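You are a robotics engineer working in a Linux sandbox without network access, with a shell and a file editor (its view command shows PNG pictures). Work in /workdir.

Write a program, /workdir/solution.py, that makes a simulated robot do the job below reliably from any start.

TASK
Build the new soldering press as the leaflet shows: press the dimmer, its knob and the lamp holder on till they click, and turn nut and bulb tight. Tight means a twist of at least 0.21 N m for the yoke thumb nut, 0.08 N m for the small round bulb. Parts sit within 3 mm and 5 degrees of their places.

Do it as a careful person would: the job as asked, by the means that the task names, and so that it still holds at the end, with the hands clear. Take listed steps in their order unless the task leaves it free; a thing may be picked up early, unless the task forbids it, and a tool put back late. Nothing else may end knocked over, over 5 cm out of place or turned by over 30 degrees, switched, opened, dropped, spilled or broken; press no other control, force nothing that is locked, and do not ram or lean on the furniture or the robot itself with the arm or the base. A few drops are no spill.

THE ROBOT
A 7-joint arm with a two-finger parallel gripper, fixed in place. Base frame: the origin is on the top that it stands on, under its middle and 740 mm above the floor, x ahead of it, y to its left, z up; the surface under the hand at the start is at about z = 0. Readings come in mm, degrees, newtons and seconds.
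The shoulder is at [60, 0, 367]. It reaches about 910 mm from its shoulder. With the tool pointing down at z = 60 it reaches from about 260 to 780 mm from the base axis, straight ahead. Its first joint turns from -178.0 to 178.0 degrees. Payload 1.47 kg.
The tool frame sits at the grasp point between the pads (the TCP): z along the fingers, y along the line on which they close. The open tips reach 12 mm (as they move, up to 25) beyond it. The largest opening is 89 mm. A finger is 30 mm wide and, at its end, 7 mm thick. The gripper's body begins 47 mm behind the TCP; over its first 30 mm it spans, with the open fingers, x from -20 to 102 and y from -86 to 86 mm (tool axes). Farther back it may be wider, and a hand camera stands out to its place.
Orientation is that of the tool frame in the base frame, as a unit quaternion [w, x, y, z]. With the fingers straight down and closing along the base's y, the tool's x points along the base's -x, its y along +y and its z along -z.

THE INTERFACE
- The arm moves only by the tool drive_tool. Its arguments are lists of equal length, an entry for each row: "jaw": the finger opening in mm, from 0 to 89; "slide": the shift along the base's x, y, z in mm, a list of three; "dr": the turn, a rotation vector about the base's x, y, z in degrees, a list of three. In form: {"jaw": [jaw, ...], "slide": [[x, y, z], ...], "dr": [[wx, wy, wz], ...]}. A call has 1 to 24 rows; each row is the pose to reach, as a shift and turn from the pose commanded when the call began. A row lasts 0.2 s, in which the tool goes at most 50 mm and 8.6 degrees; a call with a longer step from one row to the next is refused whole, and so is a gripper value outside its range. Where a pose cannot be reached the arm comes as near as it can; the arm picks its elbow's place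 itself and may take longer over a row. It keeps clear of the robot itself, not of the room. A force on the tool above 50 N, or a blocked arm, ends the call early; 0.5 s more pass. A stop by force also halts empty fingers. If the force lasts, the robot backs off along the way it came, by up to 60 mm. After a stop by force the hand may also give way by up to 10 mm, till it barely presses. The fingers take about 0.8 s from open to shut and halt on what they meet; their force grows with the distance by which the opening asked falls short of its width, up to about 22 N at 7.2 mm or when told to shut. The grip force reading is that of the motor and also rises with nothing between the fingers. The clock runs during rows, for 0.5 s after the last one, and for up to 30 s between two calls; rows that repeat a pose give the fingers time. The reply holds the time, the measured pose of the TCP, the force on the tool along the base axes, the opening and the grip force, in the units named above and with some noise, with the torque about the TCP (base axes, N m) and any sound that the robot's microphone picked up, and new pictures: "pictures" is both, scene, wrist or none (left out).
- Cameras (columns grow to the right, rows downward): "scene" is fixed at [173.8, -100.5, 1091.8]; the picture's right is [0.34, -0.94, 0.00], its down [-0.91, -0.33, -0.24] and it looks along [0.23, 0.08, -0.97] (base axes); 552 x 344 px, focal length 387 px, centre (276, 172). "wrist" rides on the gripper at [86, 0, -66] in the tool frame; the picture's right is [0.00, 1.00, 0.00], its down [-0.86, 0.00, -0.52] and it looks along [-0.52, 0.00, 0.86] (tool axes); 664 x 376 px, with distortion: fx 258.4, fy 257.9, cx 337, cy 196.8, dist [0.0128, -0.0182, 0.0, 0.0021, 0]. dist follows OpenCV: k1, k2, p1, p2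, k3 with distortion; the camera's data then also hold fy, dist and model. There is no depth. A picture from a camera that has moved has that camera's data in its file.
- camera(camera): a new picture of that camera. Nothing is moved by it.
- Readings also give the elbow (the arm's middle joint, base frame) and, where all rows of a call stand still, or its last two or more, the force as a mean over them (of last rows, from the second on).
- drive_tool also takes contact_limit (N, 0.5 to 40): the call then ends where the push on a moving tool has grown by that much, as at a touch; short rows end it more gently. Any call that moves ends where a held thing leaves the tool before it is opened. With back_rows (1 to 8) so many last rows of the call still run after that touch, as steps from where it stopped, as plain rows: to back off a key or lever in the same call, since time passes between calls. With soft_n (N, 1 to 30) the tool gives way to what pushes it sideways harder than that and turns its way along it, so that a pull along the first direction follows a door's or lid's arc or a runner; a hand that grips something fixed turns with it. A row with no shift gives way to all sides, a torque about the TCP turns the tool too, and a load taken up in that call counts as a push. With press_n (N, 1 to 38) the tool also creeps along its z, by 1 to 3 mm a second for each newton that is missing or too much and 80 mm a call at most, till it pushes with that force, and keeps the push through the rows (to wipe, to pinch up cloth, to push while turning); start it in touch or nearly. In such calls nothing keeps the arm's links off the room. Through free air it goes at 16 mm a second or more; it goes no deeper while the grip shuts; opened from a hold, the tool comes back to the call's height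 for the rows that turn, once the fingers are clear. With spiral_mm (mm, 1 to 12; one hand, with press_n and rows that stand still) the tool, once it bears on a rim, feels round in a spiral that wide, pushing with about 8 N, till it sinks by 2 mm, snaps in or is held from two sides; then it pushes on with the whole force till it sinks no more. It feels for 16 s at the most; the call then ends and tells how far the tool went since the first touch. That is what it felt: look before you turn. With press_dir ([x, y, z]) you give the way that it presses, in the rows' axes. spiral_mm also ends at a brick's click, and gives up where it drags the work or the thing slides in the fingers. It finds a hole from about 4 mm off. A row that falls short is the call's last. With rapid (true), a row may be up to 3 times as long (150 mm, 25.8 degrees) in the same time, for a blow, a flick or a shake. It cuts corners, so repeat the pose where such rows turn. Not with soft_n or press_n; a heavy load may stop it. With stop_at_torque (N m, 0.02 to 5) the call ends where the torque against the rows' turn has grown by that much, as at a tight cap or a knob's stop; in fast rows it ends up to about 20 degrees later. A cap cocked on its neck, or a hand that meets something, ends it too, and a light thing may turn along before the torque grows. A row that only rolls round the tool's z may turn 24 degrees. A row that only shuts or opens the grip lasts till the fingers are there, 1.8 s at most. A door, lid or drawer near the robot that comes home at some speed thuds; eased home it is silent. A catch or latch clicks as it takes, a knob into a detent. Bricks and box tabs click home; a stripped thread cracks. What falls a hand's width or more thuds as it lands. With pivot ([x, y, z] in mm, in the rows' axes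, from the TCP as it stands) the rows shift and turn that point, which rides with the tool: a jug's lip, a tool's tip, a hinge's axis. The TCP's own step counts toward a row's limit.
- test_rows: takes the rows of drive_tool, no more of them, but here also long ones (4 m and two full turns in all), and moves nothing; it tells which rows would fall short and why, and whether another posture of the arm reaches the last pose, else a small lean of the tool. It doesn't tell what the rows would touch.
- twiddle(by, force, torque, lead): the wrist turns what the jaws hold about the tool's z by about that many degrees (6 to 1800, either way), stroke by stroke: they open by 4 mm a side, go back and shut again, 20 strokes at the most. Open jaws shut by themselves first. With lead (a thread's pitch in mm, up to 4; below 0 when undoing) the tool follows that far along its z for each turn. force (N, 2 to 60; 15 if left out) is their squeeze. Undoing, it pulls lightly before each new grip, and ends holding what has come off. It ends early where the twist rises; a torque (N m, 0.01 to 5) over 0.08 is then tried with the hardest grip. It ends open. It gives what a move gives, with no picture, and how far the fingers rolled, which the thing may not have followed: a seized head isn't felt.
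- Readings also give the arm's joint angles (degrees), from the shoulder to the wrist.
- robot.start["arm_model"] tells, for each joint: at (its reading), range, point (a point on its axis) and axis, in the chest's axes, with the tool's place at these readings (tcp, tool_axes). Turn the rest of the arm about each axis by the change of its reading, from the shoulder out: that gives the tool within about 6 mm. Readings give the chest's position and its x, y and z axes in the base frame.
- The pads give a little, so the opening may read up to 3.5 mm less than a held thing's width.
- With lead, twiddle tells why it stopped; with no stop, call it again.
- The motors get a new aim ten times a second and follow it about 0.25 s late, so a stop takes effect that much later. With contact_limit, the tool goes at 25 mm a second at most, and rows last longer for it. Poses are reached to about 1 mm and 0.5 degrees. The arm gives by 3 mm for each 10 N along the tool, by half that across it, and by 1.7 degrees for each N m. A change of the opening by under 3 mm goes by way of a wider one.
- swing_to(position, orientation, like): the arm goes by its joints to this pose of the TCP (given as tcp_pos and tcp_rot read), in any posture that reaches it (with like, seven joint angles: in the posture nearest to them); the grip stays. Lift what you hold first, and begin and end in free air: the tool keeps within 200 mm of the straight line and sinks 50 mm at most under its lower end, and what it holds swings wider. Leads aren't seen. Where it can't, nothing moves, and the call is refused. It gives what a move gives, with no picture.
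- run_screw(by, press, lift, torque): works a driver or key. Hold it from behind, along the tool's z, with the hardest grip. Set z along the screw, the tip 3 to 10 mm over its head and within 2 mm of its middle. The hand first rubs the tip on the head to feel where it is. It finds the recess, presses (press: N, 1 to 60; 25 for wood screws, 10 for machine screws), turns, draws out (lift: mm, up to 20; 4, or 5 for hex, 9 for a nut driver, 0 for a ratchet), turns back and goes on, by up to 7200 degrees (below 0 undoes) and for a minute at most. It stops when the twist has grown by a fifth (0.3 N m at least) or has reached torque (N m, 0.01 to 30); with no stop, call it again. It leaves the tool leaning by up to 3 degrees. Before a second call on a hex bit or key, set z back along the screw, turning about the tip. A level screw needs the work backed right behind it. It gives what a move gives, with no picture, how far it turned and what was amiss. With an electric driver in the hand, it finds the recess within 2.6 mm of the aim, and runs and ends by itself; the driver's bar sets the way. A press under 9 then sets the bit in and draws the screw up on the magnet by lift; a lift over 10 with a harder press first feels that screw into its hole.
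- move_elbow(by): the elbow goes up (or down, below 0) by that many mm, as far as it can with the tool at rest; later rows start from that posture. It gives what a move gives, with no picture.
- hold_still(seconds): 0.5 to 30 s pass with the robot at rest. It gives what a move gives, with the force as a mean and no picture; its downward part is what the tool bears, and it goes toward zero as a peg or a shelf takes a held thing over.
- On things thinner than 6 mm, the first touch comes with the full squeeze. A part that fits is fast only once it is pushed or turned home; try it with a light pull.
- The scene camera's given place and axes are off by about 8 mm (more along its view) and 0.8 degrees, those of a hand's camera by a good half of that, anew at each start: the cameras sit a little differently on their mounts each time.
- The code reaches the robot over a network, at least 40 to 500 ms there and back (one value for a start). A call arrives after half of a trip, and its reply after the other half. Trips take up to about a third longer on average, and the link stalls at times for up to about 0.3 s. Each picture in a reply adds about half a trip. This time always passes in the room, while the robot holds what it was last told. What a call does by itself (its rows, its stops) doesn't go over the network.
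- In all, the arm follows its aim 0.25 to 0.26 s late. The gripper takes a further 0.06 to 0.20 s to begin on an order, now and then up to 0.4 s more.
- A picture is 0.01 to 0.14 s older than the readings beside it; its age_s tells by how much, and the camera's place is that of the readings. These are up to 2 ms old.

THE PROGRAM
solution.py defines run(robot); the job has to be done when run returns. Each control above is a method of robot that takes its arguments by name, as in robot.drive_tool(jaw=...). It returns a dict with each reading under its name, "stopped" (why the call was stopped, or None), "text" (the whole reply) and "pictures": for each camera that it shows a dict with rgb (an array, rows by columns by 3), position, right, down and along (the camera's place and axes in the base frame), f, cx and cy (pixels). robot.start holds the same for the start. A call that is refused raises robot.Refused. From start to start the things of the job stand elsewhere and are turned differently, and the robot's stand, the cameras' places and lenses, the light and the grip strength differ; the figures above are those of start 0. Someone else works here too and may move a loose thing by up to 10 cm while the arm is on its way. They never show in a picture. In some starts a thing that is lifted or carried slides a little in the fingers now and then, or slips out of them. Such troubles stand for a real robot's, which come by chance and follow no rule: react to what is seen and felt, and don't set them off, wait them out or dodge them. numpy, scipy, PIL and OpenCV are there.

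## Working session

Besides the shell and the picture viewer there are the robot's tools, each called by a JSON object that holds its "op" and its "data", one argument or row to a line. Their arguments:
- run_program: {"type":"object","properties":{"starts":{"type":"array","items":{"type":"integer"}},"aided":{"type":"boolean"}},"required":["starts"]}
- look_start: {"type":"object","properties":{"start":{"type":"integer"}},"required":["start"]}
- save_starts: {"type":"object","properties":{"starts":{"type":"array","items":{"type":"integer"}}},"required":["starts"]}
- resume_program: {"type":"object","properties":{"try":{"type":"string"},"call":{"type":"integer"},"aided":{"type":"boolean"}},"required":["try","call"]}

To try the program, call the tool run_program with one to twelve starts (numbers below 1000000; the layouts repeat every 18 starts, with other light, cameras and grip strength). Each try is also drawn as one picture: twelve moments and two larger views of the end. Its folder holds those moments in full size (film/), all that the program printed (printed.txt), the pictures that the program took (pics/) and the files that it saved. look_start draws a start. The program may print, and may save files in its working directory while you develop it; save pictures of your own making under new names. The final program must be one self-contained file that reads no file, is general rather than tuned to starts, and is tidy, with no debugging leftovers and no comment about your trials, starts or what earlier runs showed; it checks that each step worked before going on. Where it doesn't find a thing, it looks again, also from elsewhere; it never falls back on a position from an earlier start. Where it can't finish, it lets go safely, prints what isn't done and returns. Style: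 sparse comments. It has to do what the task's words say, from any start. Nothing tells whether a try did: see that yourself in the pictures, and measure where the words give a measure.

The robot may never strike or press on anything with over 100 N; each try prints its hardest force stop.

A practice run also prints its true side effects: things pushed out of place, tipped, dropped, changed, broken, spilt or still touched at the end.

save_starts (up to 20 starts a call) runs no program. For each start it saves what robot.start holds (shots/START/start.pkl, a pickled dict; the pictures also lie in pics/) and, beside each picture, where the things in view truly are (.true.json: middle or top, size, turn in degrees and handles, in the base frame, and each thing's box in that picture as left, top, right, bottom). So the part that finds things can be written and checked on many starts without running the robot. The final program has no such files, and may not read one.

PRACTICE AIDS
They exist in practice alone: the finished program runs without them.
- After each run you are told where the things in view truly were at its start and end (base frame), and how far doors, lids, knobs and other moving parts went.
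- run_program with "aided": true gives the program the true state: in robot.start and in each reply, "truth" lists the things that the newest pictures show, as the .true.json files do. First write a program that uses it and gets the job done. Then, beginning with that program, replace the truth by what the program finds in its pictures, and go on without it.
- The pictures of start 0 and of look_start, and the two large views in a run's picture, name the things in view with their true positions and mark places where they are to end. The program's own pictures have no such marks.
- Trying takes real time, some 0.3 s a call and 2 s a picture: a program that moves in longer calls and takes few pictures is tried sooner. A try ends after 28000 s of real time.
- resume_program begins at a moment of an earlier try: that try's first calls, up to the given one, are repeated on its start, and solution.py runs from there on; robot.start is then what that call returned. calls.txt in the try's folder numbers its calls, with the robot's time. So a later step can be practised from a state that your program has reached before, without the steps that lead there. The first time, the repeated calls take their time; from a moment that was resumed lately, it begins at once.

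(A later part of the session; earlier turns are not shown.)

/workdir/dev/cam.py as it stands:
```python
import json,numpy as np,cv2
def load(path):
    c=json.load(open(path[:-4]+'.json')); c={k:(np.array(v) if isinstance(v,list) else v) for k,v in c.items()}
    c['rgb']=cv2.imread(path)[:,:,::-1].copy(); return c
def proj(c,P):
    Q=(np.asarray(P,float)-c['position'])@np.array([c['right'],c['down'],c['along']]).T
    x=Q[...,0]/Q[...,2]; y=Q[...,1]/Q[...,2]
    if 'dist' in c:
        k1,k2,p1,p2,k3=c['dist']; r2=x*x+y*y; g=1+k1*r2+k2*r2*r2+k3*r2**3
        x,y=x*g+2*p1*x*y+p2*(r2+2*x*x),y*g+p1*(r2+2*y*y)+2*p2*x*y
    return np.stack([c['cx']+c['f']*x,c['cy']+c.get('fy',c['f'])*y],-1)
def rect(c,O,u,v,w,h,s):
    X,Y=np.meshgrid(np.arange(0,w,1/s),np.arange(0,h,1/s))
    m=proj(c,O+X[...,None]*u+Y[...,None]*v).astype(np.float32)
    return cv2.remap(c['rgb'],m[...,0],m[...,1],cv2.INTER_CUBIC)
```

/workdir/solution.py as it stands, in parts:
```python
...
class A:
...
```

View /workdir/v/a.png

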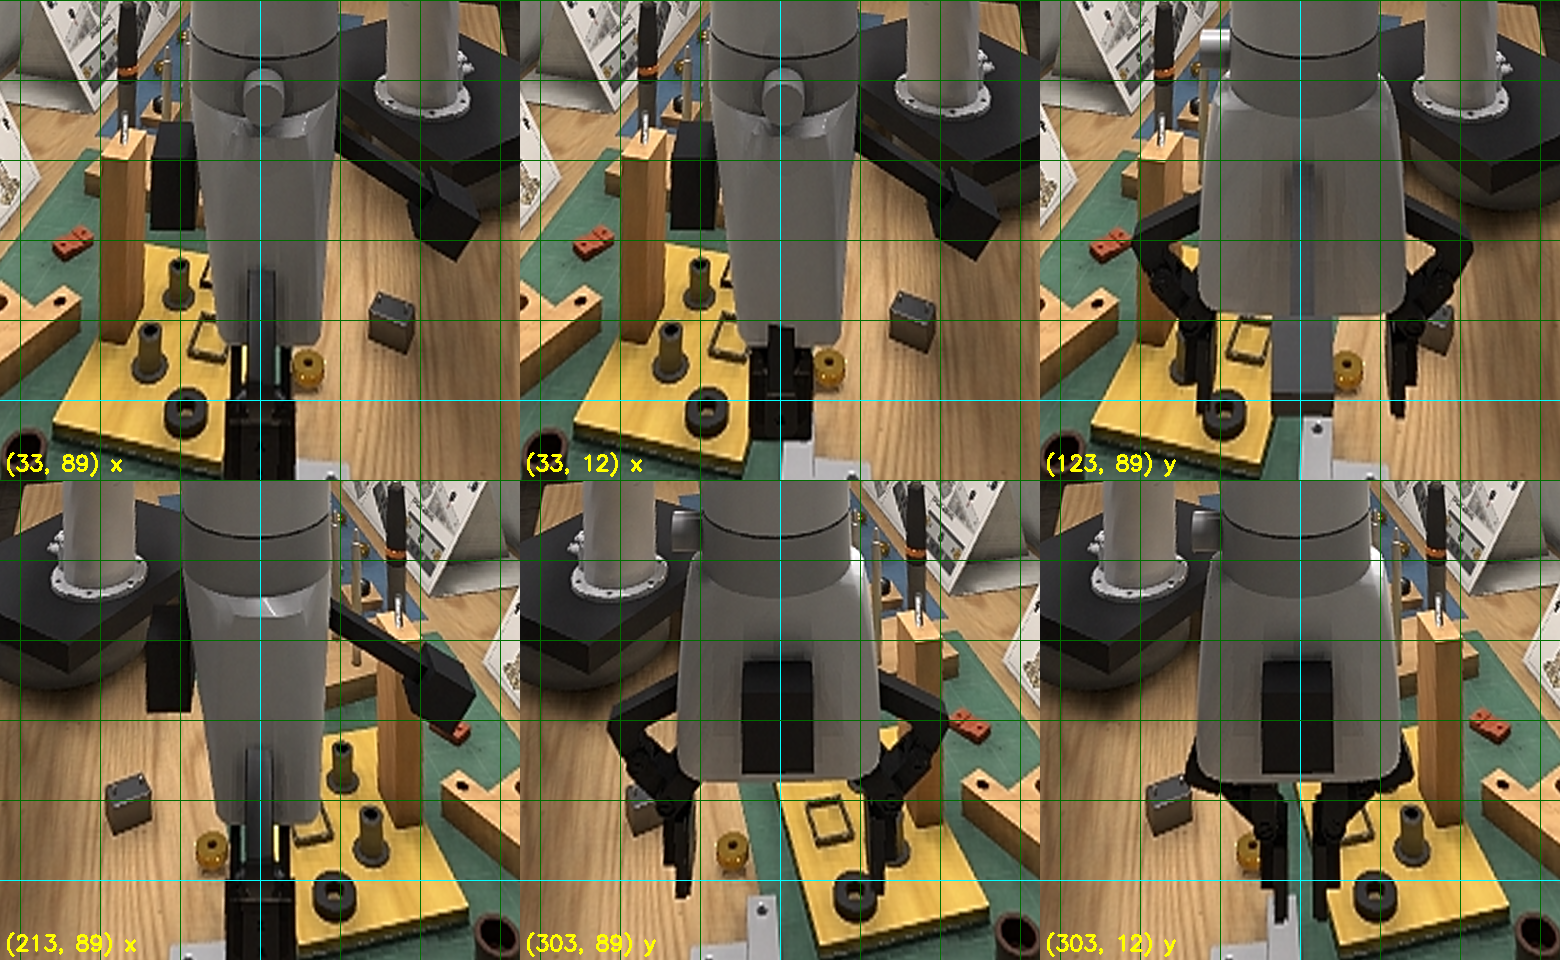

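```bash
cd /workdir
mkdir -p src; cat > src/10_geometry.py <<'EOF'
"""Builds the soldering press. Lengths are in mm, angles in degrees, poses are 4 x 4 matrices."""
import cv2
import numpy as np
from scipy.spatial.transform import Rotation

X, Y, Z = np.eye(3)


def unit(v):
    v = np.asarray(v, float)
    return v / np.maximum(np.linalg.norm(v, axis=-1, keepdims=True), 1e-9)


def shift(*v):
    T = np.eye(4)
    T[:3, 3] = np.ravel(v)
    return T


def turn(axis, angle=1.0):
    T = np.eye(4)
    T[:3, :3] = cv2.Rodrigues(np.radians(np.asarray(axis, float) * angle))[0]
    return T


def frame(x, y, z, origin=(0, 0, 0)):
    T = shift(origin)
    T[:3, :3] = np.array([x, y, z]).T
    return T


def inv(T):
    out = np.eye(4)
    out[:3, :3] = T[:3, :3].T
    out[:3, 3] = -T[:3, :3].T @ T[:3, 3]
    return out


def apply(T, points):
    return np.asarray(points, float) @ T[:3, :3].T + T[:3, 3]


def rotvec(T):
    return Rotation.from_matrix(T[..., :3, :3]).as_rotvec(degrees=True)


def about(point, T):
    return shift(point) @ T @ shift(-np.asarray(point, float))


def gap(A, B):
    """Distance and angle between two poses."""
    return np.linalg.norm(A[:3, 3] - B[:3, 3]), np.linalg.norm(rotvec(A @ inv(B)))


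def blend(A, B, share):
    T = turn(rotvec(B @ inv(A)), share) @ A
    T[:3, 3] = A[:3, 3] + share * (B[:3, 3] - A[:3, 3])
    return T


def line(A, B, step=20.0, angle=5.0):
    d, a = gap(A, B)
    n = max(1, int(np.ceil(max(d / step, a / angle))))
    return [blend(A, B, (i + 1) / n) for i in range(n)]


def angle_between(a, b):
    return np.degrees(np.arccos(np.clip(unit(a) @ unit(b), -1, 1)))


def swing_onto(a, b):
    """The least turn that takes direction a to direction b."""
    axis = np.cross(a, b)
    if np.linalg.norm(axis) < 1e-9:
        axis = np.cross(a, X if abs(a[0]) < 0.9 else Y)
    return turn(unit(axis), angle_between(a, b))


def heading(T):
    return np.degrees(np.arctan2(T[1, 0], T[0, 0]))


def compass(angle):
    return np.array([np.cos(np.radians(angle)), np.sin(np.radians(angle)), 0.0])


EOF
cat > src/40_kinematics.py <<'EOF'
# ---------------------------------------------------------------- the arm's shape

SHOULDER = np.array([60.0, 0, 367])
LINKS = {2: (52.5, 0, 293), 3: (-77.5, 0, 342.5), 5: (-76, 0, 246.8)}
JOINT_LOW = np.array([-170, -110, -170, 32, -170, -88, -168.0])
JOINT_HIGH = np.array([170, 112, 170, 176, 170, 170, 168.0])
CAMERA = frame(Y, unit([-0.856, 0, -0.517]), unit([-0.517, 0, 0.856]), (86, 0, -66))


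def chain(q):
    """Joint frames, joint places and tool poses for rows of joint angles."""
    q = np.radians(np.atleast_2d(q))
    n = len(q)
    R, p = np.tile(np.eye(3), (n, 1, 1)), np.tile(SHOULDER, (n, 1))
    frames, places = [], []
    for i in range(7):
        a, b = (2, 0) if i % 2 else (0, 1)
        c, s = np.cos(q[:, i, None]), np.sin(q[:, i, None])
        R, old = R.copy(), R
        R[:, :, a] = c * old[:, :, a] + s * old[:, :, b]
        R[:, :, b] = c * old[:, :, b] - s * old[:, :, a]
        frames.append(R)
        places.append(p)
        if i in LINKS:
            p = p + R @ np.array(LINKS[i], float)
    tool = np.tile(np.eye(4), (n, 1, 1))
    tool[:, :3, :3], tool[:, :3, 3] = R * [-1, -1, 1], p
    return frames, places, tool


def first_guess(T):
    z = T[:, :3, 2]
    w = T[:, :3, 3] - 246.8 * z - SHOULDER
    out = unit(w * [1, 1, 0])
    side = np.cross(Z, out)
    x6 = unit(np.cross(side, z))
    w = w + 76 * x6
    a, b = 297.7, 351.2
    d = np.clip(np.linalg.norm(w, axis=1), 100, 640)
    bend = np.arccos((d * d - a * a - b * b) / (2 * a * b))
    lean = np.arctan2((w * out).sum(1), w[:, 2]) - np.arctan2(b * np.sin(bend), a + b * np.cos(bend))
    q = np.zeros((len(T), 7))
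    q[:, 0] = np.degrees(np.arctan2(out[:, 1], out[:, 0]))
    q[:, 1] = np.degrees(lean) - 10.2
    q[:, 3] = np.degrees(bend) + 22.9
    q[:, 5] = np.degrees(np.arctan2((z * out).sum(1), z[:, 2])) % 360 - q[:, 1] - q[:, 3]
    x7 = -T[:, :3, 0]
    q[:, 6] = np.degrees(np.arctan2((x7 * np.cross(z, x6)).sum(1), (x7 * x6).sum(1)))
    return q


def solve(T, seed=None, rounds=16):
    """Joint angles with the elbow up for each pose, and how much room is left to the joints' limits."""
    T = np.asarray(T).reshape(-1, 4, 4)
    q = first_guess(T) if seed is None else np.broadcast_to(seed, (len(T), 7)).copy()
    for k in range(rounds + 1):
        frames, places, tool = chain(q)
        e = np.hstack([(T[:, :3, 3] - tool[:, :3, 3]) / 300,
                       0.5 * np.cross(tool[:, :3, :3], T[:, :3, :3], axis=1).sum(2)])
        if k == rounds:
            break
        axes = np.stack([R[:, :, 1 if i % 2 else 2] for i, R in enumerate(frames)], 1)
        arms = tool[:, None, :3, 3] - np.stack(places, 1)
        J = np.concatenate([np.cross(axes, arms) / 300, axes], 2)
        pull = -np.radians(q) * [0, 0, 0.4, 0, 0.12, 0, 0] * (k < rounds - 4)
        rest = e - np.einsum('nij,ni->nj', J, pull)
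        step = pull + (J @ np.linalg.solve(J.transpose(0, 2, 1) @ J + 4e-4 * np.eye(6), rest[..., None]))[..., 0]
        q = q + np.degrees(step) / np.maximum(1, np.abs(step).max(1, keepdims=True) / 0.4)
    room = np.minimum(q - JOINT_LOW, JOINT_HIGH - q).min(1)
    facing = (tool[:, :3, :3] * T[:, :3, :3]).sum((1, 2)) > 2.9
    return q, np.where((np.abs(e).max(1) < 0.004) & facing, room, -99.0)


def tip_reach(opening):
    return np.interp(opening, [0, 10, 20, 35, 50, 70, 89], [24.8, 25.3, 25.3, 24.7, 22.9, 18.8, 12.4])


def balls(xs, ys, zs, r):
    return [(x, y, z, r) for x in xs for y in ys for z in zs]


def hand_balls(opening):
    """Spheres that fill the fingers and the hand, in tool axes."""
    y, z = opening / 2, tip_reach(opening)
    finger = (balls((-12, -6, 0, 6, 12), [y + 3.5], (z - 3.2, z - 9, z - 15), 3.7)
              + balls((-15, 15), (y + 1, y + 6), [z - 0.5], 0.5)
              + balls((-10, 0, 10), [y + 6.5], (z - 22, z - 30, z - 38), 7)
              + balls((-7, 7), [y + 13], [z - 50], 11)
              + balls((-4, 4), [y + 21], [z - 67], 13)
              + balls([0], [np.interp(opening, [0, 89], [43, 74])], [np.interp(opening, [0, 89], [-58, -80])], 14))
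    finger = np.array(finger)
    body = (balls((-10, 10), (-36, -18, 0, 18, 36), [-61], 15)
            + balls([0], (-24, 0, 24), [-84], 28) + balls([0], (-18, 18), [-115], 34)
            + balls([0], [0], (-150, -180), 46) + balls([0], (-42, 42), [-172], 14)
            + balls([-44], (-8, 8), (-95, -112, -130), 15)
            + [(90, 0, -78, 23), (66, 0, -104, 11), (48, 0, -118, 12)])
    return np.vstack([finger, finger * [1, -1, 1, 1], body])


def arm_balls(q):
    """Spheres along the forearm and the wrist, for rows of joint angles."""
    frames, places, _ = chain(q)
    spots = [(3, (0, 0, 0), 62), (3, (-60, 0, 50), 56), (3, (-77, 0, 110), 52), (3, (-77, 0, 160), 52),
             (4, (0, 0, -130), 58), (4, (0, 0, -70), 66), (4, (0, 45, 0), 46), (4, (0, -45, 0), 46),
             (5, (0, 0, 0), 50), (5, (-76, 0, 0), 50), (5, (-76, 0, 45), 46), (5, (-38, 0, 20), 48)]
    return np.stack([np.column_stack([places[j] + frames[j] @ np.array(p, float), np.full(len(places[j]), r)])
                     for j, p, r in spots], 1)


def placed(T, spheres):
    """The spheres as seen from outside, for each of the poses."""
    T = np.asarray(T).reshape(-1, 4, 4)
    centres = spheres[:, :3] @ T[:, :3, :3].transpose(0, 2, 1) + T[:, None, :3, 3]
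    return np.concatenate([centres, np.broadcast_to(spheres[:, 3:], centres.shape[:2] + (1,))], 2)


def clearance(spheres, blocks):
    """Least distance of each set of spheres from the blocks: (pose, half sizes, round or not)."""
    best = np.full(len(spheres), 60.0)
    if not len(spheres):
        return best
    flat = spheres.reshape(-1, 4).astype(np.float32)
    owner = np.repeat(np.arange(len(spheres)), spheres.shape[1])
    low, high = (flat[:, :3] - flat[:, 3:] - 25).T.copy(), (flat[:, :3] + flat[:, 3:] + 25).T.copy()
    for T, half, is_round in blocks:
        span = np.abs(T[:3, :3]) @ half
        a, b = T[:3, 3] - span, T[:3, 3] + span
        near = np.flatnonzero((low[2] < b[2]) & (low[0] < b[0]) & (high[0] > a[0])
                              & (low[1] < b[1]) & (high[1] > a[1]))
        if not len(near):
            continue
        d = np.abs((flat[near, :3] - T[:3, 3]) @ T[:3, :3])
        d = np.column_stack([np.hypot(d[:, 0], d[:, 1]), d[:, 2]]) - half[1:] if is_round else d - half
        dist = np.linalg.norm(np.maximum(d, 0), axis=1) + np.minimum(d.max(1), 0) - flat[near, 3]
        np.minimum.at(best, owner[near], dist)
    return best


def camera_pose(target, direction, distance, roll=0.0):
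    """Tool pose whose camera sees the target in the middle; at roll 0 the picture's top is away from the robot."""
    along = unit(direction)
    out = unit((np.asarray(target) - SHOULDER) * [1, 1, 0])
    right = unit(np.cross(along, apply(turn(Z, roll), out)))
    return frame(right, np.cross(along, right), along, target - distance * along) @ inv(CAMERA)


EOF
cat src/10_geometry.py src/40_kinematics.py > dev/k.py; cat > dev/t1.py <<'EOF'
import sys,time; sys.path.insert(0,'dev')
from k import *
np.set_printoptions(precision=1,suppress=True,linewidth=150)
print(chain([-21.88, -5.38, -11.78, 118.86, -1.16, 66.39, 146.85])[2][0])
rng=np.random.default_rng(0)
D=frame(X,-Y,-Z)
Ts=[shift(r,0,30)@turn(Y,-t)@D for r,t in ((230,0),(260,0),(400,0),(770,0),(790,0),(830,20),(850,30),(230,-20))]
Ts+=[shift(500,100,60)@turn(Z,a)@turn(Y,-45)@D for a in range(0,360,45)]
t=time.time();q,room=solve(np.array(Ts));print(time.time()-t)
print(np.c_[q,room])
t=time.time();q,room=solve(np.array(Ts*60));print(time.time()-t)
print(camera_pose(np.array([500,0,0.]),-Z,300))
EOF
python3 dev/t1.py
```

```text
[[  -1.    -0.     0.   429.7]
 [  -0.     1.     0.  -250.1]
 [  -0.     0.    -1.   350.7]
 [   0.     0.     0.     1. ]]
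0.004354238510131836
[[   0.    20.4    0.   181.7    0.   -22.2    0.    -5.7]
 [   0.    18.8    0.   177.2    0.   -16.1    0.    -1.2]
 [   0.    23.8    0.   152.8    0.     3.4    0.    23.2]
 [   0.    77.9    0.    41.5    0.    60.6    0.     9.5]
 [   0.    93.4    0.    12.4    0.    74.1    0.   -99. ]
 [   0.    76.1    0.    52.1    0.    31.8    0.    20.1]
 [   0.    76.9    0.    56.1    0.    17.1    0.    24.1]
 [   0.    15.6    0.   168.4    0.    16.     0.     7.6]
 [  25.5   46.2   -2.3  149.5   18.   -59.1    9.1   26.5]
 [ -20.9   46.5    9.6  143.4  -47.   -45.1  -16.6   32.6]
 [ -25.6   37.7   22.7  125.4   54.7   39.1 -146.    22. ]
 [  -6.7   47.9    6.4   98.9   26.4   70.4 -153.2   14.8]
 [   8.3   57.4    1.3   78.7    5.6   88.5 -173.    -5. ]
 [  24.    54.3   -3.3   85.2  -14.1   82.9  163.2    4.8]
 [  38.3   42.6   -9.9  110.7  -37.5   58.6  148.6   19.4]
 [  91.7   61.5  -53.1  140.2   14.5    2.1   85.5   35.8]]
0.0305325984954834
[[  0.9   0.    0.5 460.5]
 [  0.   -1.    0.    0. ]
 [  0.5   0.   -0.9 199. ]
 [  0.    0.    0.    1. ]]
```

```bash
cd /workdir; cat > dev/arm0.py <<'EOF'
import pickle
def pose_of(r):
    w,x,y,z=r['tcp_rot']; T=shift(r['tcp_pos']); T[:3,:3]=Rotation.from_quat([x,y,z,w]).as_matrix(); return T
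DOWN=frame(X,-Y,-Z)
class Arm0:
    def __init__(s,robot):
        s.r=robot; s.last=robot.start; s.aim=pose_of(s.last); s.jaw=89; s.truth={}; s.note(s.last)
    def note(s,r):
        for t in r.get('truth') or []:
            s.truth[t['name']+(str(t['centre'][:2]) if t['name'] in('guide rod','nylon spacer','return spring') else '')]=t
    def run(s,poses,jaw=None,**kw):
        if jaw is not None: s.jaw=jaw
        pics=kw.pop('pictures',None)
        while poses:
            part,poses=poses[:24],poses[24:]
            if pics and not poses: kw['pictures']=pics
            s.last=s.r.drive_tool(jaw=[s.jaw]*len(part),slide=[(T[:3,3]-s.aim[:3,3]).tolist() for T in part],dr=[rotvec(T@inv(s.aim)).tolist() for T in part],**kw)
            s.note(s.last); s.aim=part[-1]
            if s.last['stopped']:
                print('STOP',s.last['stopped']); s.aim=pose_of(s.last); break
        return s.last
    def to(s,T,jaw=None,step=45,**kw): return s.run(line(s.aim,T,step,8),jaw,**kw)
    def swing(s,T,q):
        x,y,z,w=Rotation.from_matrix(T[:3,:3]).as_quat()
        s.last=s.r.swing_to(position=T[:3,3].tolist(),orientation=[w,x,y,z],like=list(map(float,q))); s.aim=T; return s.last
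    def blocks(s):
        B=[(shift(400,0,-50),np.array([2000,2000,50.]),False),(shift(0,0,50),np.array([190,190,55.]),False)]
        for t in s.truth.values():
            T=shift(t['centre'])@turn(Z,t['yaw']); h=np.array(t['size'])/2
            if t['name']=='new press base':
                B+=[(T@shift(0,0,-90),np.array([110,75,25.]),False),(T@shift(0,57,0),np.array([26,16,115.]),False)]
            elif t['name']=='rod stand': B.append((T@shift(0,0,-50),np.array([52,130,15.]),False))
            else: B.append((T,h,False))
        return B
    def free(s,Ts,seed=None):
        Ts=np.array(Ts); q,room=solve(Ts,seed); B=s.blocks()
        return q,room,np.minimum(clearance(placed(Ts,hand_balls(s.jaw)),B),clearance(arm_balls(q),B))
    def visit(s,T,**kw):
        up=lambda A:shift(0,0,max(0,390-A[2,3]))@A
        q,room,cl=s.free([up(T)]+line(up(T),T))
        if room.min()<2 or cl.min()<8: return None
        s.to(up(s.aim))
        try: s.swing(up(T),q[0])
        except s.r.Refused as e:
            print('refused',e); return None
        if np.abs(np.array(s.last['joint angles'])-q[0]).max()>8: print('q',np.round(q[0]),s.last['joint angles'])
        return s.run(line(s.aim,T,45,8)+[T],**kw)
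EOF
cat src/10_geometry.py src/40_kinematics.py dev/arm0.py > solution.py; cat >> solution.py <<'EOF'
def run(robot):
    np.set_printoptions(precision=2,suppress=True,linewidth=150)
    a=Arm0(robot); log=[]
    def shot(tag,T):
        r=a.visit(T,pictures='wrist')
        if r: log.append((tag,r))
        return r
    for p in ((450,-80),(400,-330),(640,-250),(620,20),(380,150)):
        print(shot('survey',camera_pose(np.array([*p,0.]),-Z,480)) is not None)
    print(a.truth.keys())
    T=a.aim.copy()
    for i in range(6):
        r=robot.hold_still(seconds=.5); print('hold',r['tcp_pos']-T[:3,3],rotvec(pose_of(r)@inv(T)))
    for i in range(4):
        r=a.run([T]); print('same',r['tcp_pos']-T[:3,3],rotvec(pose_of(r)@inv(T)))
    for d in (.3,.3,.3,.5,1,1,-.5,-.5,-2,5,-5):
        T=shift(d,0,0)@T; r=a.run([T,T]); print(d,r['tcp_pos']-T[:3,3],rotvec(pose_of(r)@inv(T)))
    for key,t in list(a.truth.items()):
        n=t['name']
        if n in('press leaflet',) or 'plug' in n and n not in('plug nest','plug-in lamp holder'): continue
        if n not in ('pegged anvil','plug nest','pine carriage','top yoke','heat guard','yoke thumb nut','dimmer unit','heat knob','plug-in lamp holder','small round bulb','new press base','rod stand','lamp parts block'): continue
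        c=np.array(t['centre']); big=max(t['size'])
        if big>150: c[2]=50 if n!='lamp parts block' else 20
        got=0
        for el,az in [(0,0)]+[(40,t['yaw']+k) for k in (0,90,180,270)]+[(60,t['yaw']+k) for k in (45,225)]:
            d=-Z*np.cos(np.radians(el))+compass(az)*np.sin(np.radians(el))
            done=False
            for dist in ((150,180,220) if big<150 else (230,280,340)):
                for roll in (0,45,-45,90,-90,135,-135):
                    if el==0: T=camera_pose(c,d,dist,roll)
                    else:
                        right=unit(np.cross(Z,d)); right=apply(turn(d,roll*2/3),right)
                        T=frame(right,np.cross(d,right),d,c-dist*d)@inv(CAMERA)
                    if T[2,2]>-.6: continue
                    if shot(n,T): done=True; got+=1; break
                if done: break
        print(n,got)
    pickle.dump((log,a.truth),open('log.pkl','wb'))
EOF
```

```text
(no output)
```

{"op": "run_program", "data": {
  "starts": [12],
  "aided": true
}}

```text
start 12: the program ran to its end; ended at 504 s after 201 calls; force stops 3, the hardest at 50 N; side effects: none; picture: runs/006_start12/film.png
truly, at the start (base frame, mm): pegged anvil middle [277.0, -183.0, 19.0], turned 61.0 degrees; plug nest middle [509.0, 103.0, 6.0], turned -14.0 degrees; guide rod middle [338.0, 152.0, 103.0], turned -36.0 degrees; nylon spacer middle [265.0, 50.0, 43.0], turned -36.0 degrees; return spring middle [300.0, 99.0, 50.0], turned -36.0 degrees; guide rod middle [384.0, 119.0, 103.0], turned -36.0 degrees; nylon spacer middle [311.0, 17.0, 43.0], turned -36.0 degrees; return spring middle [346.0, 66.0, 50.0], turned -36.0 degrees; pine carriage middle [609.0, 6.0, 17.0], turned 160.0 degrees; top yoke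 middle [440.0, -260.0, 6.0], turned 127.0 degrees; heat guard middle [677.0, -70.0, 16.0], turned 131.0 degrees; press iron middle [405.0, 196.0, 138.0], turned -36.0 degrees; yoke thumb nut middle [377.0, -177.0, 8.0], turned 147.0 degrees; dimmer unit middle [495.0, -377.0, 16.0], turned -116.0 degrees; heat knob middle [583.0, -245.0, 9.0], turned 30.0 degrees; plug-in lamp holder middle [634.0, -146.0, 21.0], turned -28.0 degrees
truly, at the end (base frame, mm): pegged anvil middle [277.0, -183.0, 19.0], turned 61.0 degrees; nylon spacer middle [265.0, 50.0, 43.0], turned -36.0 degrees; nylon spacer middle [311.0, 17.0, 43.0], turned -36.0 degrees; pine carriage middle [609.0, 6.0, 17.0], turned 160.0 degrees; top yoke middle [440.0, -260.0, 6.0], turned 127.0 degrees; heat guard middle [677.0, -70.0, 16.0], turned 131.0 degrees; press iron middle [405.0, 196.0, 138.0], turned -36.0 degrees; yoke thumb nut middle [377.0, -177.0, 8.0], turned 147.0 degrees; dimmer unit middle [495.0, -377.0, 16.0], turned -116.0 degrees; heat knob middle [583.0, -245.0, 9.0], turned 30.0 degrees; plug-in lamp holder middle [634.0, -146.0, 21.0], turned -28.0 degrees; small round bulb middle [728.0, -104.0, 19.0], turned -129.0 degrees; lamp parts block middle [735.0, -204.0, 14.0], turned -37.0 degrees; new press base middle [470.0, -86.0, 115.0], turned -45.0 degrees; green usb lead middle [754.0, -282.0, 2.0]; green slim plug middle [656.0, -381.0, 4.0], turned -45.0 degrees
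True
True
True
True
True
dict_keys(['pegged anvil', 'plug nest', 'guide rod[338.0, 152.0]', 'nylon spacer[265.0, 50.0]', 'return spring[300.0, 99.0]', 'guide rod[384.0, 119.0]', 'nylon spacer[311.0, 17.0]', 'return spring[346.0, 66.0]', 'pine carriage', 'top yoke', 'heat guard', 'press iron', 'yoke thumb nut', 'dimmer unit', 'heat knob', 'plug-in lamp holder'])
hold [ 0.56  0.16 -0.84] [ 0.    0.01 -0.18]
hold [ 0.56  0.16 -0.84] [ 0.    0.01 -0.18]
hold [ 0.56  0.16 -0.84] [ 0.    0.01 -0.18]
hold [ 0.56  0.16 -0.84] [ 0.    0.01 -0.18]
hold [ 0.56  0.16 -0.84] [ 0.    0.01 -0.18]
hold [ 0.56  0.16 -0.84] [ 0.    0.01 -0.18]
same [ 0.56  0.16 -0.84] [ 0.    0.01 -0.18]
same [ 0.56  0.16 -0.84] [ 0.    0.01 -0.18]
same [ 0.56  0.16 -0.84] [ 0.    0.01 -0.18]
same [ 0.56  0.16 -0.84] [ 0.    0.01 -0.18]
0.3 [ 0.26  0.16 -0.84] [ 0.    0.01 -0.18]
0.3 [ 0.66 -0.64  0.16] [ 0.    0.01 -0.18]
0.3 [ 0.36 -0.64  0.16] [ 0.    0.01 -0.18]
0.5 [0.96 0.06 0.16] [ 0.    0.01 -0.18]
1 [0.46 0.46 0.06] [ 0.    0.01 -0.18]
1 [-0.04 -0.34  0.06] [ 0.    0.01 -0.18]
-0.5 [ 0.36 -0.34  0.06] [ 0.    0.01 -0.18]
-0.5 [0.66 0.36 0.26] [ 0.    0.01 -0.18]
-2 [-0.04  0.06  0.06] [ 0.    0.01 -0.18]
5 [-0.54 -0.84  0.16] [ 0.    0.01 -0.18]
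-5 [ 0.06  0.66 -0.24] [ 0.    0.01 -0.18]
pegged anvil 6
STOP stopped in row 8: the force on the tool passed its limit at 50 N (the readings are from after the stop); the commanded pose is now the measured one
plug nest 6
STOP stopped in row 8: the force on the tool passed its limit at 50 N (the readings are from after the stop); the commanded pose is now the measured one
STOP stopped in row 7: the force on the tool passed its limit at 50 N (the readings are from after the stop); the commanded pose is now the measured one
pine carriage 6
top yoke 7
heat guard 5
yoke thumb nut 6
dimmer unit 6
heat knob 7
q [-21.   2.   1. 113.  25.  44. 128.] [-12.6, 2.2, -7.9, 112.7, 25.0, 44.2, 127.9]
plug-in lamp holder 6
```

```bash
cd /workdir; cat runs/006*/printed.txt | cut -c1-250 | head -70; head -20 runs/006*/calls.txt
```

```text
True
True
True
True
True
dict_keys(['pegged anvil', 'plug nest', 'guide rod[338.0, 152.0]', 'nylon spacer[265.0, 50.0]', 'return spring[300.0, 99.0]', 'guide rod[384.0, 119.0]', 'nylon spacer[311.0, 17.0]', 'return spring[346.0, 66.0]', 'pine carriage', 'top yoke', 'heat gua
hold [ 0.56  0.16 -0.84] [ 0.    0.01 -0.18]
hold [ 0.56  0.16 -0.84] [ 0.    0.01 -0.18]
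hold [ 0.56  0.16 -0.84] [ 0.    0.01 -0.18]
hold [ 0.56  0.16 -0.84] [ 0.    0.01 -0.18]
hold [ 0.56  0.16 -0.84] [ 0.    0.01 -0.18]
hold [ 0.56  0.16 -0.84] [ 0.    0.01 -0.18]
same [ 0.56  0.16 -0.84] [ 0.    0.01 -0.18]
same [ 0.56  0.16 -0.84] [ 0.    0.01 -0.18]
same [ 0.56  0.16 -0.84] [ 0.    0.01 -0.18]
same [ 0.56  0.16 -0.84] [ 0.    0.01 -0.18]
0.3 [ 0.26  0.16 -0.84] [ 0.    0.01 -0.18]
0.3 [ 0.66 -0.64  0.16] [ 0.    0.01 -0.18]
0.3 [ 0.36 -0.64  0.16] [ 0.    0.01 -0.18]
0.5 [0.96 0.06 0.16] [ 0.    0.01 -0.18]
1 [0.46 0.46 0.06] [ 0.    0.01 -0.18]
1 [-0.04 -0.34  0.06] [ 0.    0.01 -0.18]
-0.5 [ 0.36 -0.34  0.06] [ 0.    0.01 -0.18]
-0.5 [0.66 0.36 0.26] [ 0.    0.01 -0.18]
-2 [-0.04  0.06  0.06] [ 0.    0.01 -0.18]
5 [-0.54 -0.84  0.16] [ 0.    0.01 -0.18]
-5 [ 0.06  0.66 -0.24] [ 0.    0.01 -0.18]
pegged anvil 6
STOP stopped in row 8: the force on the tool passed its limit at 50 N (the readings are from after the stop); the commanded pose is now the measured one
plug nest 6
STOP stopped in row 8: the force on the tool passed its limit at 50 N (the readings are from after the stop); the commanded pose is now the measured one
STOP stopped in row 7: the force on the tool passed its limit at 50 N (the readings are from after the stop); the commanded pose is now the measured one
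pine carriage 6
top yoke 7
heat guard 5
yoke thumb nut 6
dimmer unit 6
heat knob 7
q [-21.   2.   1. 113.  25.  44. 128.] [-12.6, 2.2, -7.9, 112.7, 25.0, 44.2, 127.9]
plug-in lamp holder 6
1 1.1 s drive_tool
2 4.7 s swing_to
3 5.7 s drive_tool
4 6.7 s drive_tool
5 8.2 s swing_to
6 9.3 s drive_tool
7 10.4 s drive_tool
8 12.6 s swing_to
9 14.5 s drive_tool
10 15.5 s drive_tool
11 17.2 s swing_to
12 18.3 s drive_tool
13 19.3 s drive_tool
14 21.1 s swing_to
15 22.3 s drive_tool
16 23.5 s hold_still
17 24.7 s hold_still
18 25.9 s hold_still
19 27.1 s hold_still
20 28.3 s hold_still
```

```bash
cd /workdir; cat > dev/crops.py <<'EOF'
import sys; sys.path.insert(0,'dev')
from cam import *; import pickle
log,truth=pickle.load(open(sys.argv[1],'rb'))
names=sys.argv[3:]
rows=[]
for n in names:
    t=[t for t in truth.values() if t['name']==n][0]; ims=[]
    for tag,r in log:
        if tag!=n: continue
        c=r['pictures']['wrist']; P=np.array(t['centre']); d=P-c['position']; d/=np.linalg.norm(d)
        u=np.cross(d,[0,0,1.]) if abs(d[2])<.95 else c['right']; u=u/np.linalg.norm(u); v=np.cross(d,u); S=max(t['size'])*1.2+14
        ims.append(cv2.resize(rect(c,P-u*S/2-v*S/2,u,v,S,S,260/S),(260,260)))
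    ims=(ims+[np.zeros((260,260,3),np.uint8)]*6)[:6]
    rows.append(np.hstack(ims))
cv2.imwrite(sys.argv[2],np.vstack(rows)[:,:,::-1])
EOF
python3 dev/crops.py runs/006*/log.pkl v/a.png 'pegged anvil' 'plug nest' 'dimmer unit' 'heat knob' 'yoke thumb nut';python3 dev/crops.py runs/006*/log.pkl v/b.png 'pine carriage' 'top yoke' 'heat guard' 'plug-in lamp holder'
```

```text
(no output)
```

View /workdir/v/a.png

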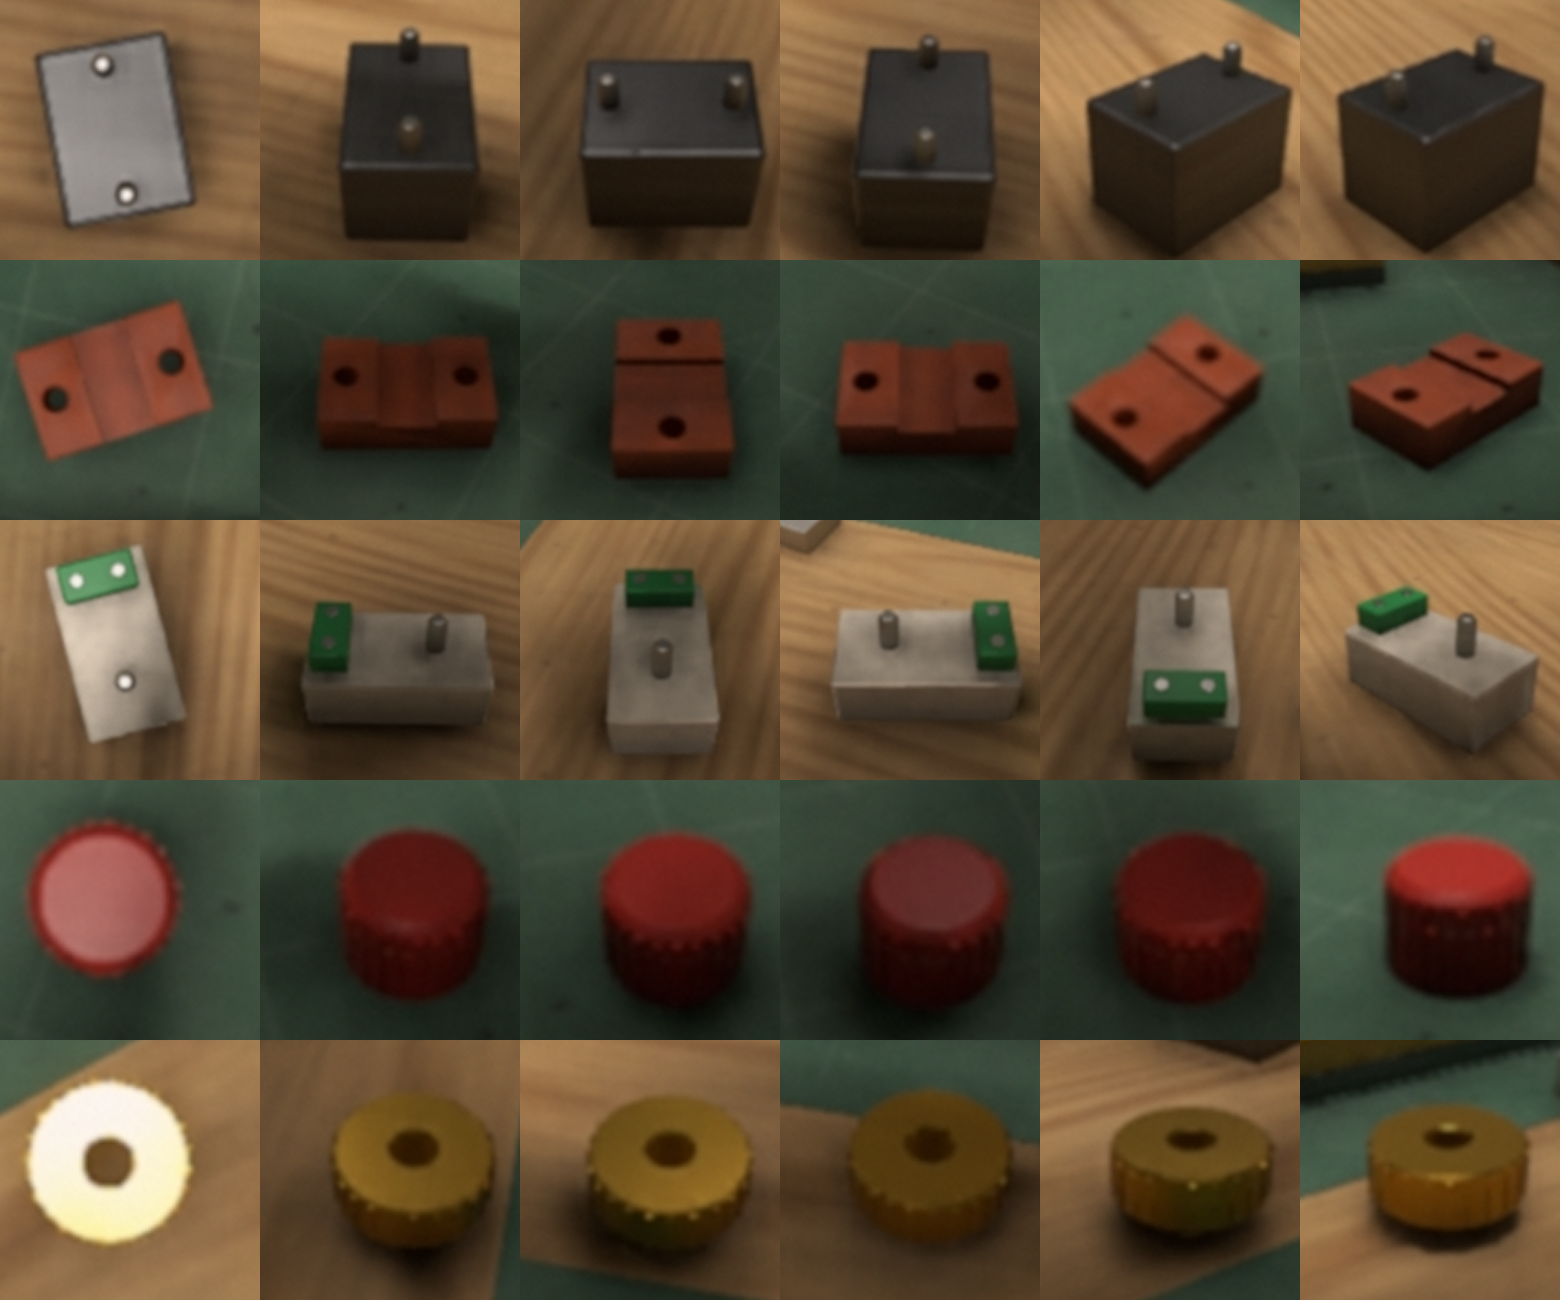

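View /workdir/v/b.png

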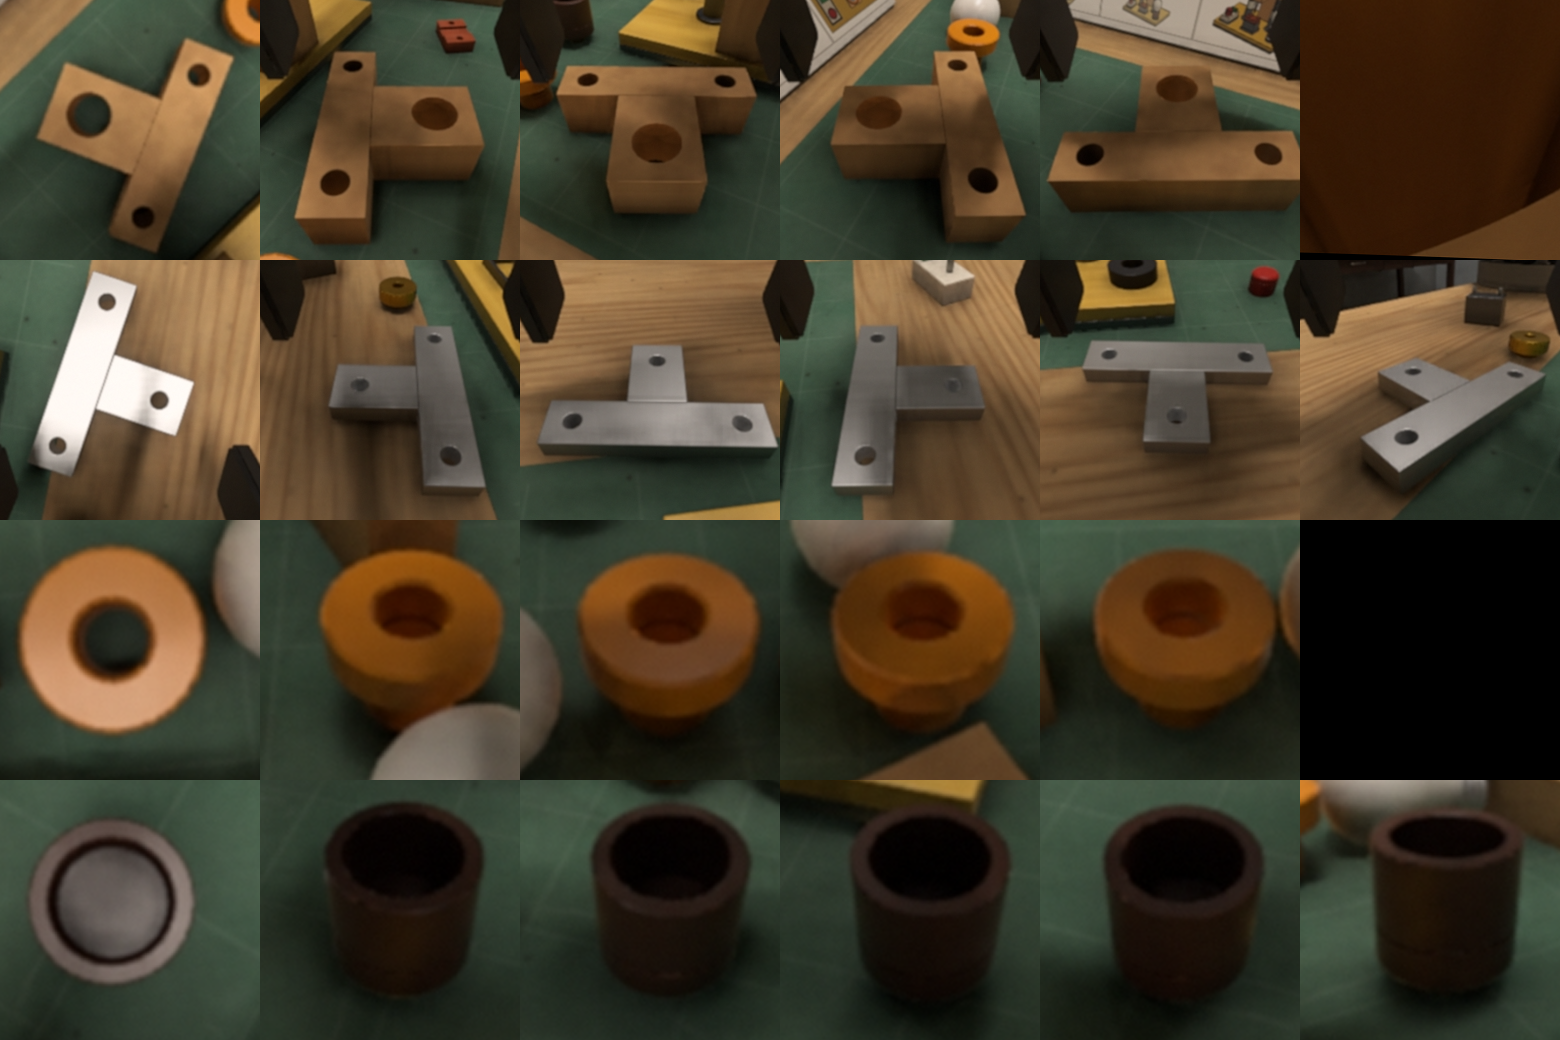

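```bash
cd /workdir
python3 -c "
import pickle,numpy as np
np.set_printoptions(precision=0,suppress=True)
def ray(s,u,v,z):
    p=pickle.load(open(f'shots/{s}/start.pkl','rb'))['pictures']['scene']
    r=p['along']+p['right']*(u-p['cx'])/p['f']+p['down']*(v-p['cy'])/p['f']
    return p['position']+r*(z-p['position'][2])/r[2]
for z in (90,100,110):
  print(ray(12,310/3,315/3,z),ray(12,547/3,402/3,z),ray(12,788/3,238/3,z),ray(12,575/3,312/3,z))
print(ray(10,903-552,455-344,100),ray(10,1048-552,472-344,100),ray(10,905-552,416-344,100),ray(10,1012-552,455-344,100))
print(ray(8,1428-1104,157,100),ray(8,1540-1104,190,100),ray(8,1520-1104,182,100))
# bench corners
print(ray(12,437/3,170/3,0),ray(12,405/3,1030/3,0))
"
python3 - <<'EOF'
import json,numpy as np
for s in range(18):
    T={}
    for c in ('scene','wrist'):
        for t in json.load(open(f'/workdir/shots/{s}/pics/000_{c}.true.json'))['things']: T[t['name']]=t
    print(s,[(n,t['centre'],t['yaw']) for n,t in T.items() if n in('new press base','small round bulb','press leaflet','rod stand','lamp parts block')])
EOF
```

```text
[-172. -102.   90.] [110. -98.  90.] [ 95. 269.  90.] [24. 32. 90.]
[-155. -113.  100.] [ 123. -110.  100.] [108. 251. 100.] [ 38.  18. 100.]
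[-137. -125.  110.] [ 135. -122.  110.] [120. 232. 110.] [ 52.   4. 110.]
[ 142. -121.  100.] [162. 219. 100.] [ -97. -130.  100.] [ 91. 147. 100.]
[117. 233. 100.] [-140.  199.  100.] [-94. 200. 100.]
[-517.  360.    0.] [ 384. -524.   -0.]
0 []
1 []
2 []
3 []
4 []
5 []
6 []
7 []
8 []
9 []
10 []
11 []
12 []
13 []
14 []
15 []
16 []
17 []
```

```bash
cd /workdir; cat > src/50_arm.py <<'EOF'
# ---------------------------------------------------------------- moving

class Trouble(Exception):
    pass


def tool_pose(reading):
    w, x, y, z = reading['tcp_rot']
    T = shift(reading['tcp_pos'])
    T[:3, :3] = Rotation.from_quat([x, y, z, w]).as_matrix()
    return T


def room_for(T, q, blocks, hand):
    return np.minimum(clearance(placed(T, hand), blocks), clearance(arm_balls(q), blocks))


def spaced(path, step, angle=8.0):
    """Rows along a dense path, none longer than the given step."""
    rows, last = [], path[0]
    for T, after in zip(path[1:], path[2:] + [None]):
        if after is None or np.any(np.array(gap(last, after)) > (step, angle)):
            rows += line(last, T, step, angle)
            last = T
    return rows


class Arm:
    def __init__(self, robot):
        self.robot = robot
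        self.reading = robot.start
        self.aim = tool_pose(robot.start)
        self.jaw = 89.0

    @property
    def pose(self):
        return tool_pose(self.reading)

    @property
    def joints(self):
        return np.array(self.reading['joint angles'])

    @property
    def opening(self):
        return self.reading['opening']

    def call(self, name, **arguments):
        try:
            self.reading = getattr(self.robot, name)(**arguments)
        except self.robot.Refused as refusal:
            raise Trouble(f'{name} was refused: {refusal}')
        return self.reading

    def rows(self, poses, jaw=None, **options):
        """Runs through the poses; tells whether the last one was reached without a stop."""
        self.jaw = self.jaw if jaw is None else float(np.clip(jaw, 0, 89))
        poses = list(poses)
        while poses:
            some, poses = poses[:24], poses[24:]
            self.call('drive_tool', jaw=[self.jaw] * len(some),
                      slide=[(T[:3, 3] - self.aim[:3, 3]).tolist() for T in some],
                      dr=[rotvec(T @ inv(self.aim)).tolist() for T in some], **options)
            self.aim = some[-1]
            if self.reading['stopped']:
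                self.aim = self.pose
                return False
        return True

    def straight(self, goal, step=30.0, **options):
        return self.rows(line(self.aim, goal, step, 8), **options)

    def route(self, goal, q_goal, blocks, hand):
        """Up, across by the joints and down again, as low as is clear of the blocks."""
        start, q_start = self.aim, self.joints
        ends = np.minimum(room_for([start, goal], [q_start, q_goal], blocks, hand), 14) - 2.5
        lowest = min(start[2, 3], goal[2, 3])
        for height in lowest + np.array([0, 50, 100, 150, 200, 260, 320, 400]):
            for way in (0, 1, 2):
                legs = []
                for T, q in ((start, q_start), (goal, q_goal)):
                    rise = max(0, height - T[2, 3])
                    back = (Z, -T[:3, 2], unit(2 * Z - unit((T[:3, 3] - SHOULDER) * [1, 1, 0])))[way]
                    leg = [T] + line(T, shift(back * rise / max(back[2], 0.5)) @ T, 12)
                    legs.append((leg,) + solve(leg, q))
                (up, q_up, room_up), (down, q_down, room_down) = legs
                if min(room_up[-1], room_down[-1]) < -1.5:
                    continue
                n = int(np.abs(q_down[-1] - q_up[-1]).max() / 1.5 + gap(up[-1], down[-1])[0] / 25) + 2
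                q_mid = np.linspace(q_up[-1], q_down[-1], n)
                across = [up[-1]] + list(chain(q_mid[1:-1])[2]) + [down[-1]]
                path = up + across + down[::-1]
                room = room_for(path, np.vstack([q_up, q_mid, q_down[::-1]]), blocks, hand)
                run = np.cumsum([0] + [np.dot(gap(a, b), (1, 2)) for a, b in zip(path, path[1:])])
                need = np.minimum(np.minimum(ends[0] + 0.08 * np.maximum(run - 60, 0),
                                             ends[1] + 0.08 * np.maximum(run[-1] - run - 60, 0)), 18)
                if np.all(room >= need):
                    return up, across, down[::-1]
        return None

    def travel(self, goal, q_goal, blocks, hand):
        for _ in range(3):
            legs = self.route(goal, q_goal, blocks, hand)
            if legs is None:
                raise Trouble('no clear way')
            up, across, down = legs
            first = spaced(up, 35) + spaced(across, 46) + [across[-1]]
            rest = spaced(down, 35) + [goal]
            far = np.abs(q_goal - self.joints).max() > 25
            if not self.rows(first if far else first + rest):
                raise Trouble(f'stopped on the way: {self.reading["stopped"]}')
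            if far:
                self.take_posture(solve(self.aim, q_goal)[0][0])
                if not self.rows(rest):
                    raise Trouble(f'stopped on the way: {self.reading["stopped"]}')
            distance, angle = gap(self.pose, goal)
            if distance < 4 and angle < 2:
                return
            self.aim = self.pose
        raise Trouble('the arm falls short')

    def take_posture(self, q):
        """Brings the elbow back to where the plan has it."""
        elbow = chain([q, self.joints])[1][3]
        if np.linalg.norm(elbow[0] - elbow[1]) > 35:
            x, y, z, w = Rotation.from_matrix(self.aim[:3, :3]).as_quat()
            self.call('swing_to', position=self.aim[:3, 3].tolist(), orientation=[w, x, y, z], like=q.tolist())


EOF
cat src/10_geometry.py src/40_kinematics.py src/50_arm.py > solution.py; cat >> solution.py <<'EOF'
import pickle,time
def run(robot):
    np.set_printoptions(precision=1,suppress=True,linewidth=150)
    a=Arm(robot); log=[]
    box=lambda T,*h:(T,np.array(h,float),False)
    tr=robot.start['truth']; S=[t for t in tr if t['name']=='press iron'][0]
    ST=shift(S['centre'][0],S['centre'][1],0)@turn(Z,S['yaw'])@shift(0,-100,0)
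    B=shift(470,-86,0)@turn(Z,-45)
    blocks=[box(shift(0,0,-50),2000,2000,50),box(shift(-10,55,50),150,190,55),box(B@shift(0,0,25),110,75,25),box(B@shift(0,57,115),26,18,115),
      box(ST@shift(0,0,15),52,130,15),box(B@shift(0,349,135),215,100,135),box(shift(728,-104,22),40,40,25),box(shift(735,-204,14)@turn(Z,-37),27,100,14)]
    for t in tr: blocks.append(box(shift(t['centre'])@turn(Z,t['yaw']),*(np.array(t['size'])/2)))
    hand=hand_balls(89)
    def shot(tag,Ts):
        q,room=solve(Ts); cl=room_for(Ts,q,blocks,hand)
        for T,qq,r,c in zip(Ts,q,room,cl):
            if r>4 and c>12 and T[2,2]<-.5:
                t=time.time()
                try: a.travel(T,qq,blocks,hand)
                except Trouble as e: print(tag,e); continue
                print(tag,round(time.time()-t,1),a.reading['t'],a.joints-qq)
                log.append((tag,dict(a.reading,pictures=robot.camera(camera='wrist')['pictures']))); return True
    def views(tag,c,dirs,dists):
        for el,az in dirs:
            d=-Z*np.cos(np.radians(el))+compass(az)*np.sin(np.radians(el)); Ts=[]
            for dist in dists:
                for roll in (0,30,-30,60,-60,90,-90):
                    if el==0: Ts.append(camera_pose(c,d,dist,roll*1.5))
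                    else:
                        right=apply(turn(d,roll),unit(np.cross(Z,d))); Ts.append(frame(right,np.cross(d,right),d,c-dist*d)@inv(CAMERA))
            shot(tag,Ts)
    views('base',apply(B,(0,-10,30)),[(0,0),(30,45),(45,45),(45,90),(45,135),(50,0),(40,225),(40,-45)],(190,230,280,340))
    views('base',apply(B,(-50,-20,20)),[(10,45),(50,45)],(150,190))
    views('base',apply(B,(50,-20,20)),[(10,45),(50,45)],(150,190))
    views('column',apply(B,(0,57,200)),[(0,0),(50,45),(70,135),(70,0)],(150,190))
    views('bulb',np.array([728,-104,19.]),[(0,0),(35,-40),(35,50),(40,180)],(150,190))
    views('block',np.array([735,-204,19.]),[(0,0),(35,-40),(40,50)],(170,210))
    views('spacer',apply(ST,(0,-80,45)),[(0,0),(45,54),(65,54),(60,130)],(150,190,230))
    views('rod',apply(ST,(0,50,150)),[(0,0),(60,54),(75,54),(75,130)],(160,200,260))
    views('rod',apply(ST,(0,50,60)),[(65,54),(70,130)],(200,260))
    views('plate',np.array([130,100,100.]),[(20,180),(40,210)],(300,350))
    pickle.dump((log,{}),open('log.pkl','wb'))
EOF
```

```text
(no output)
```

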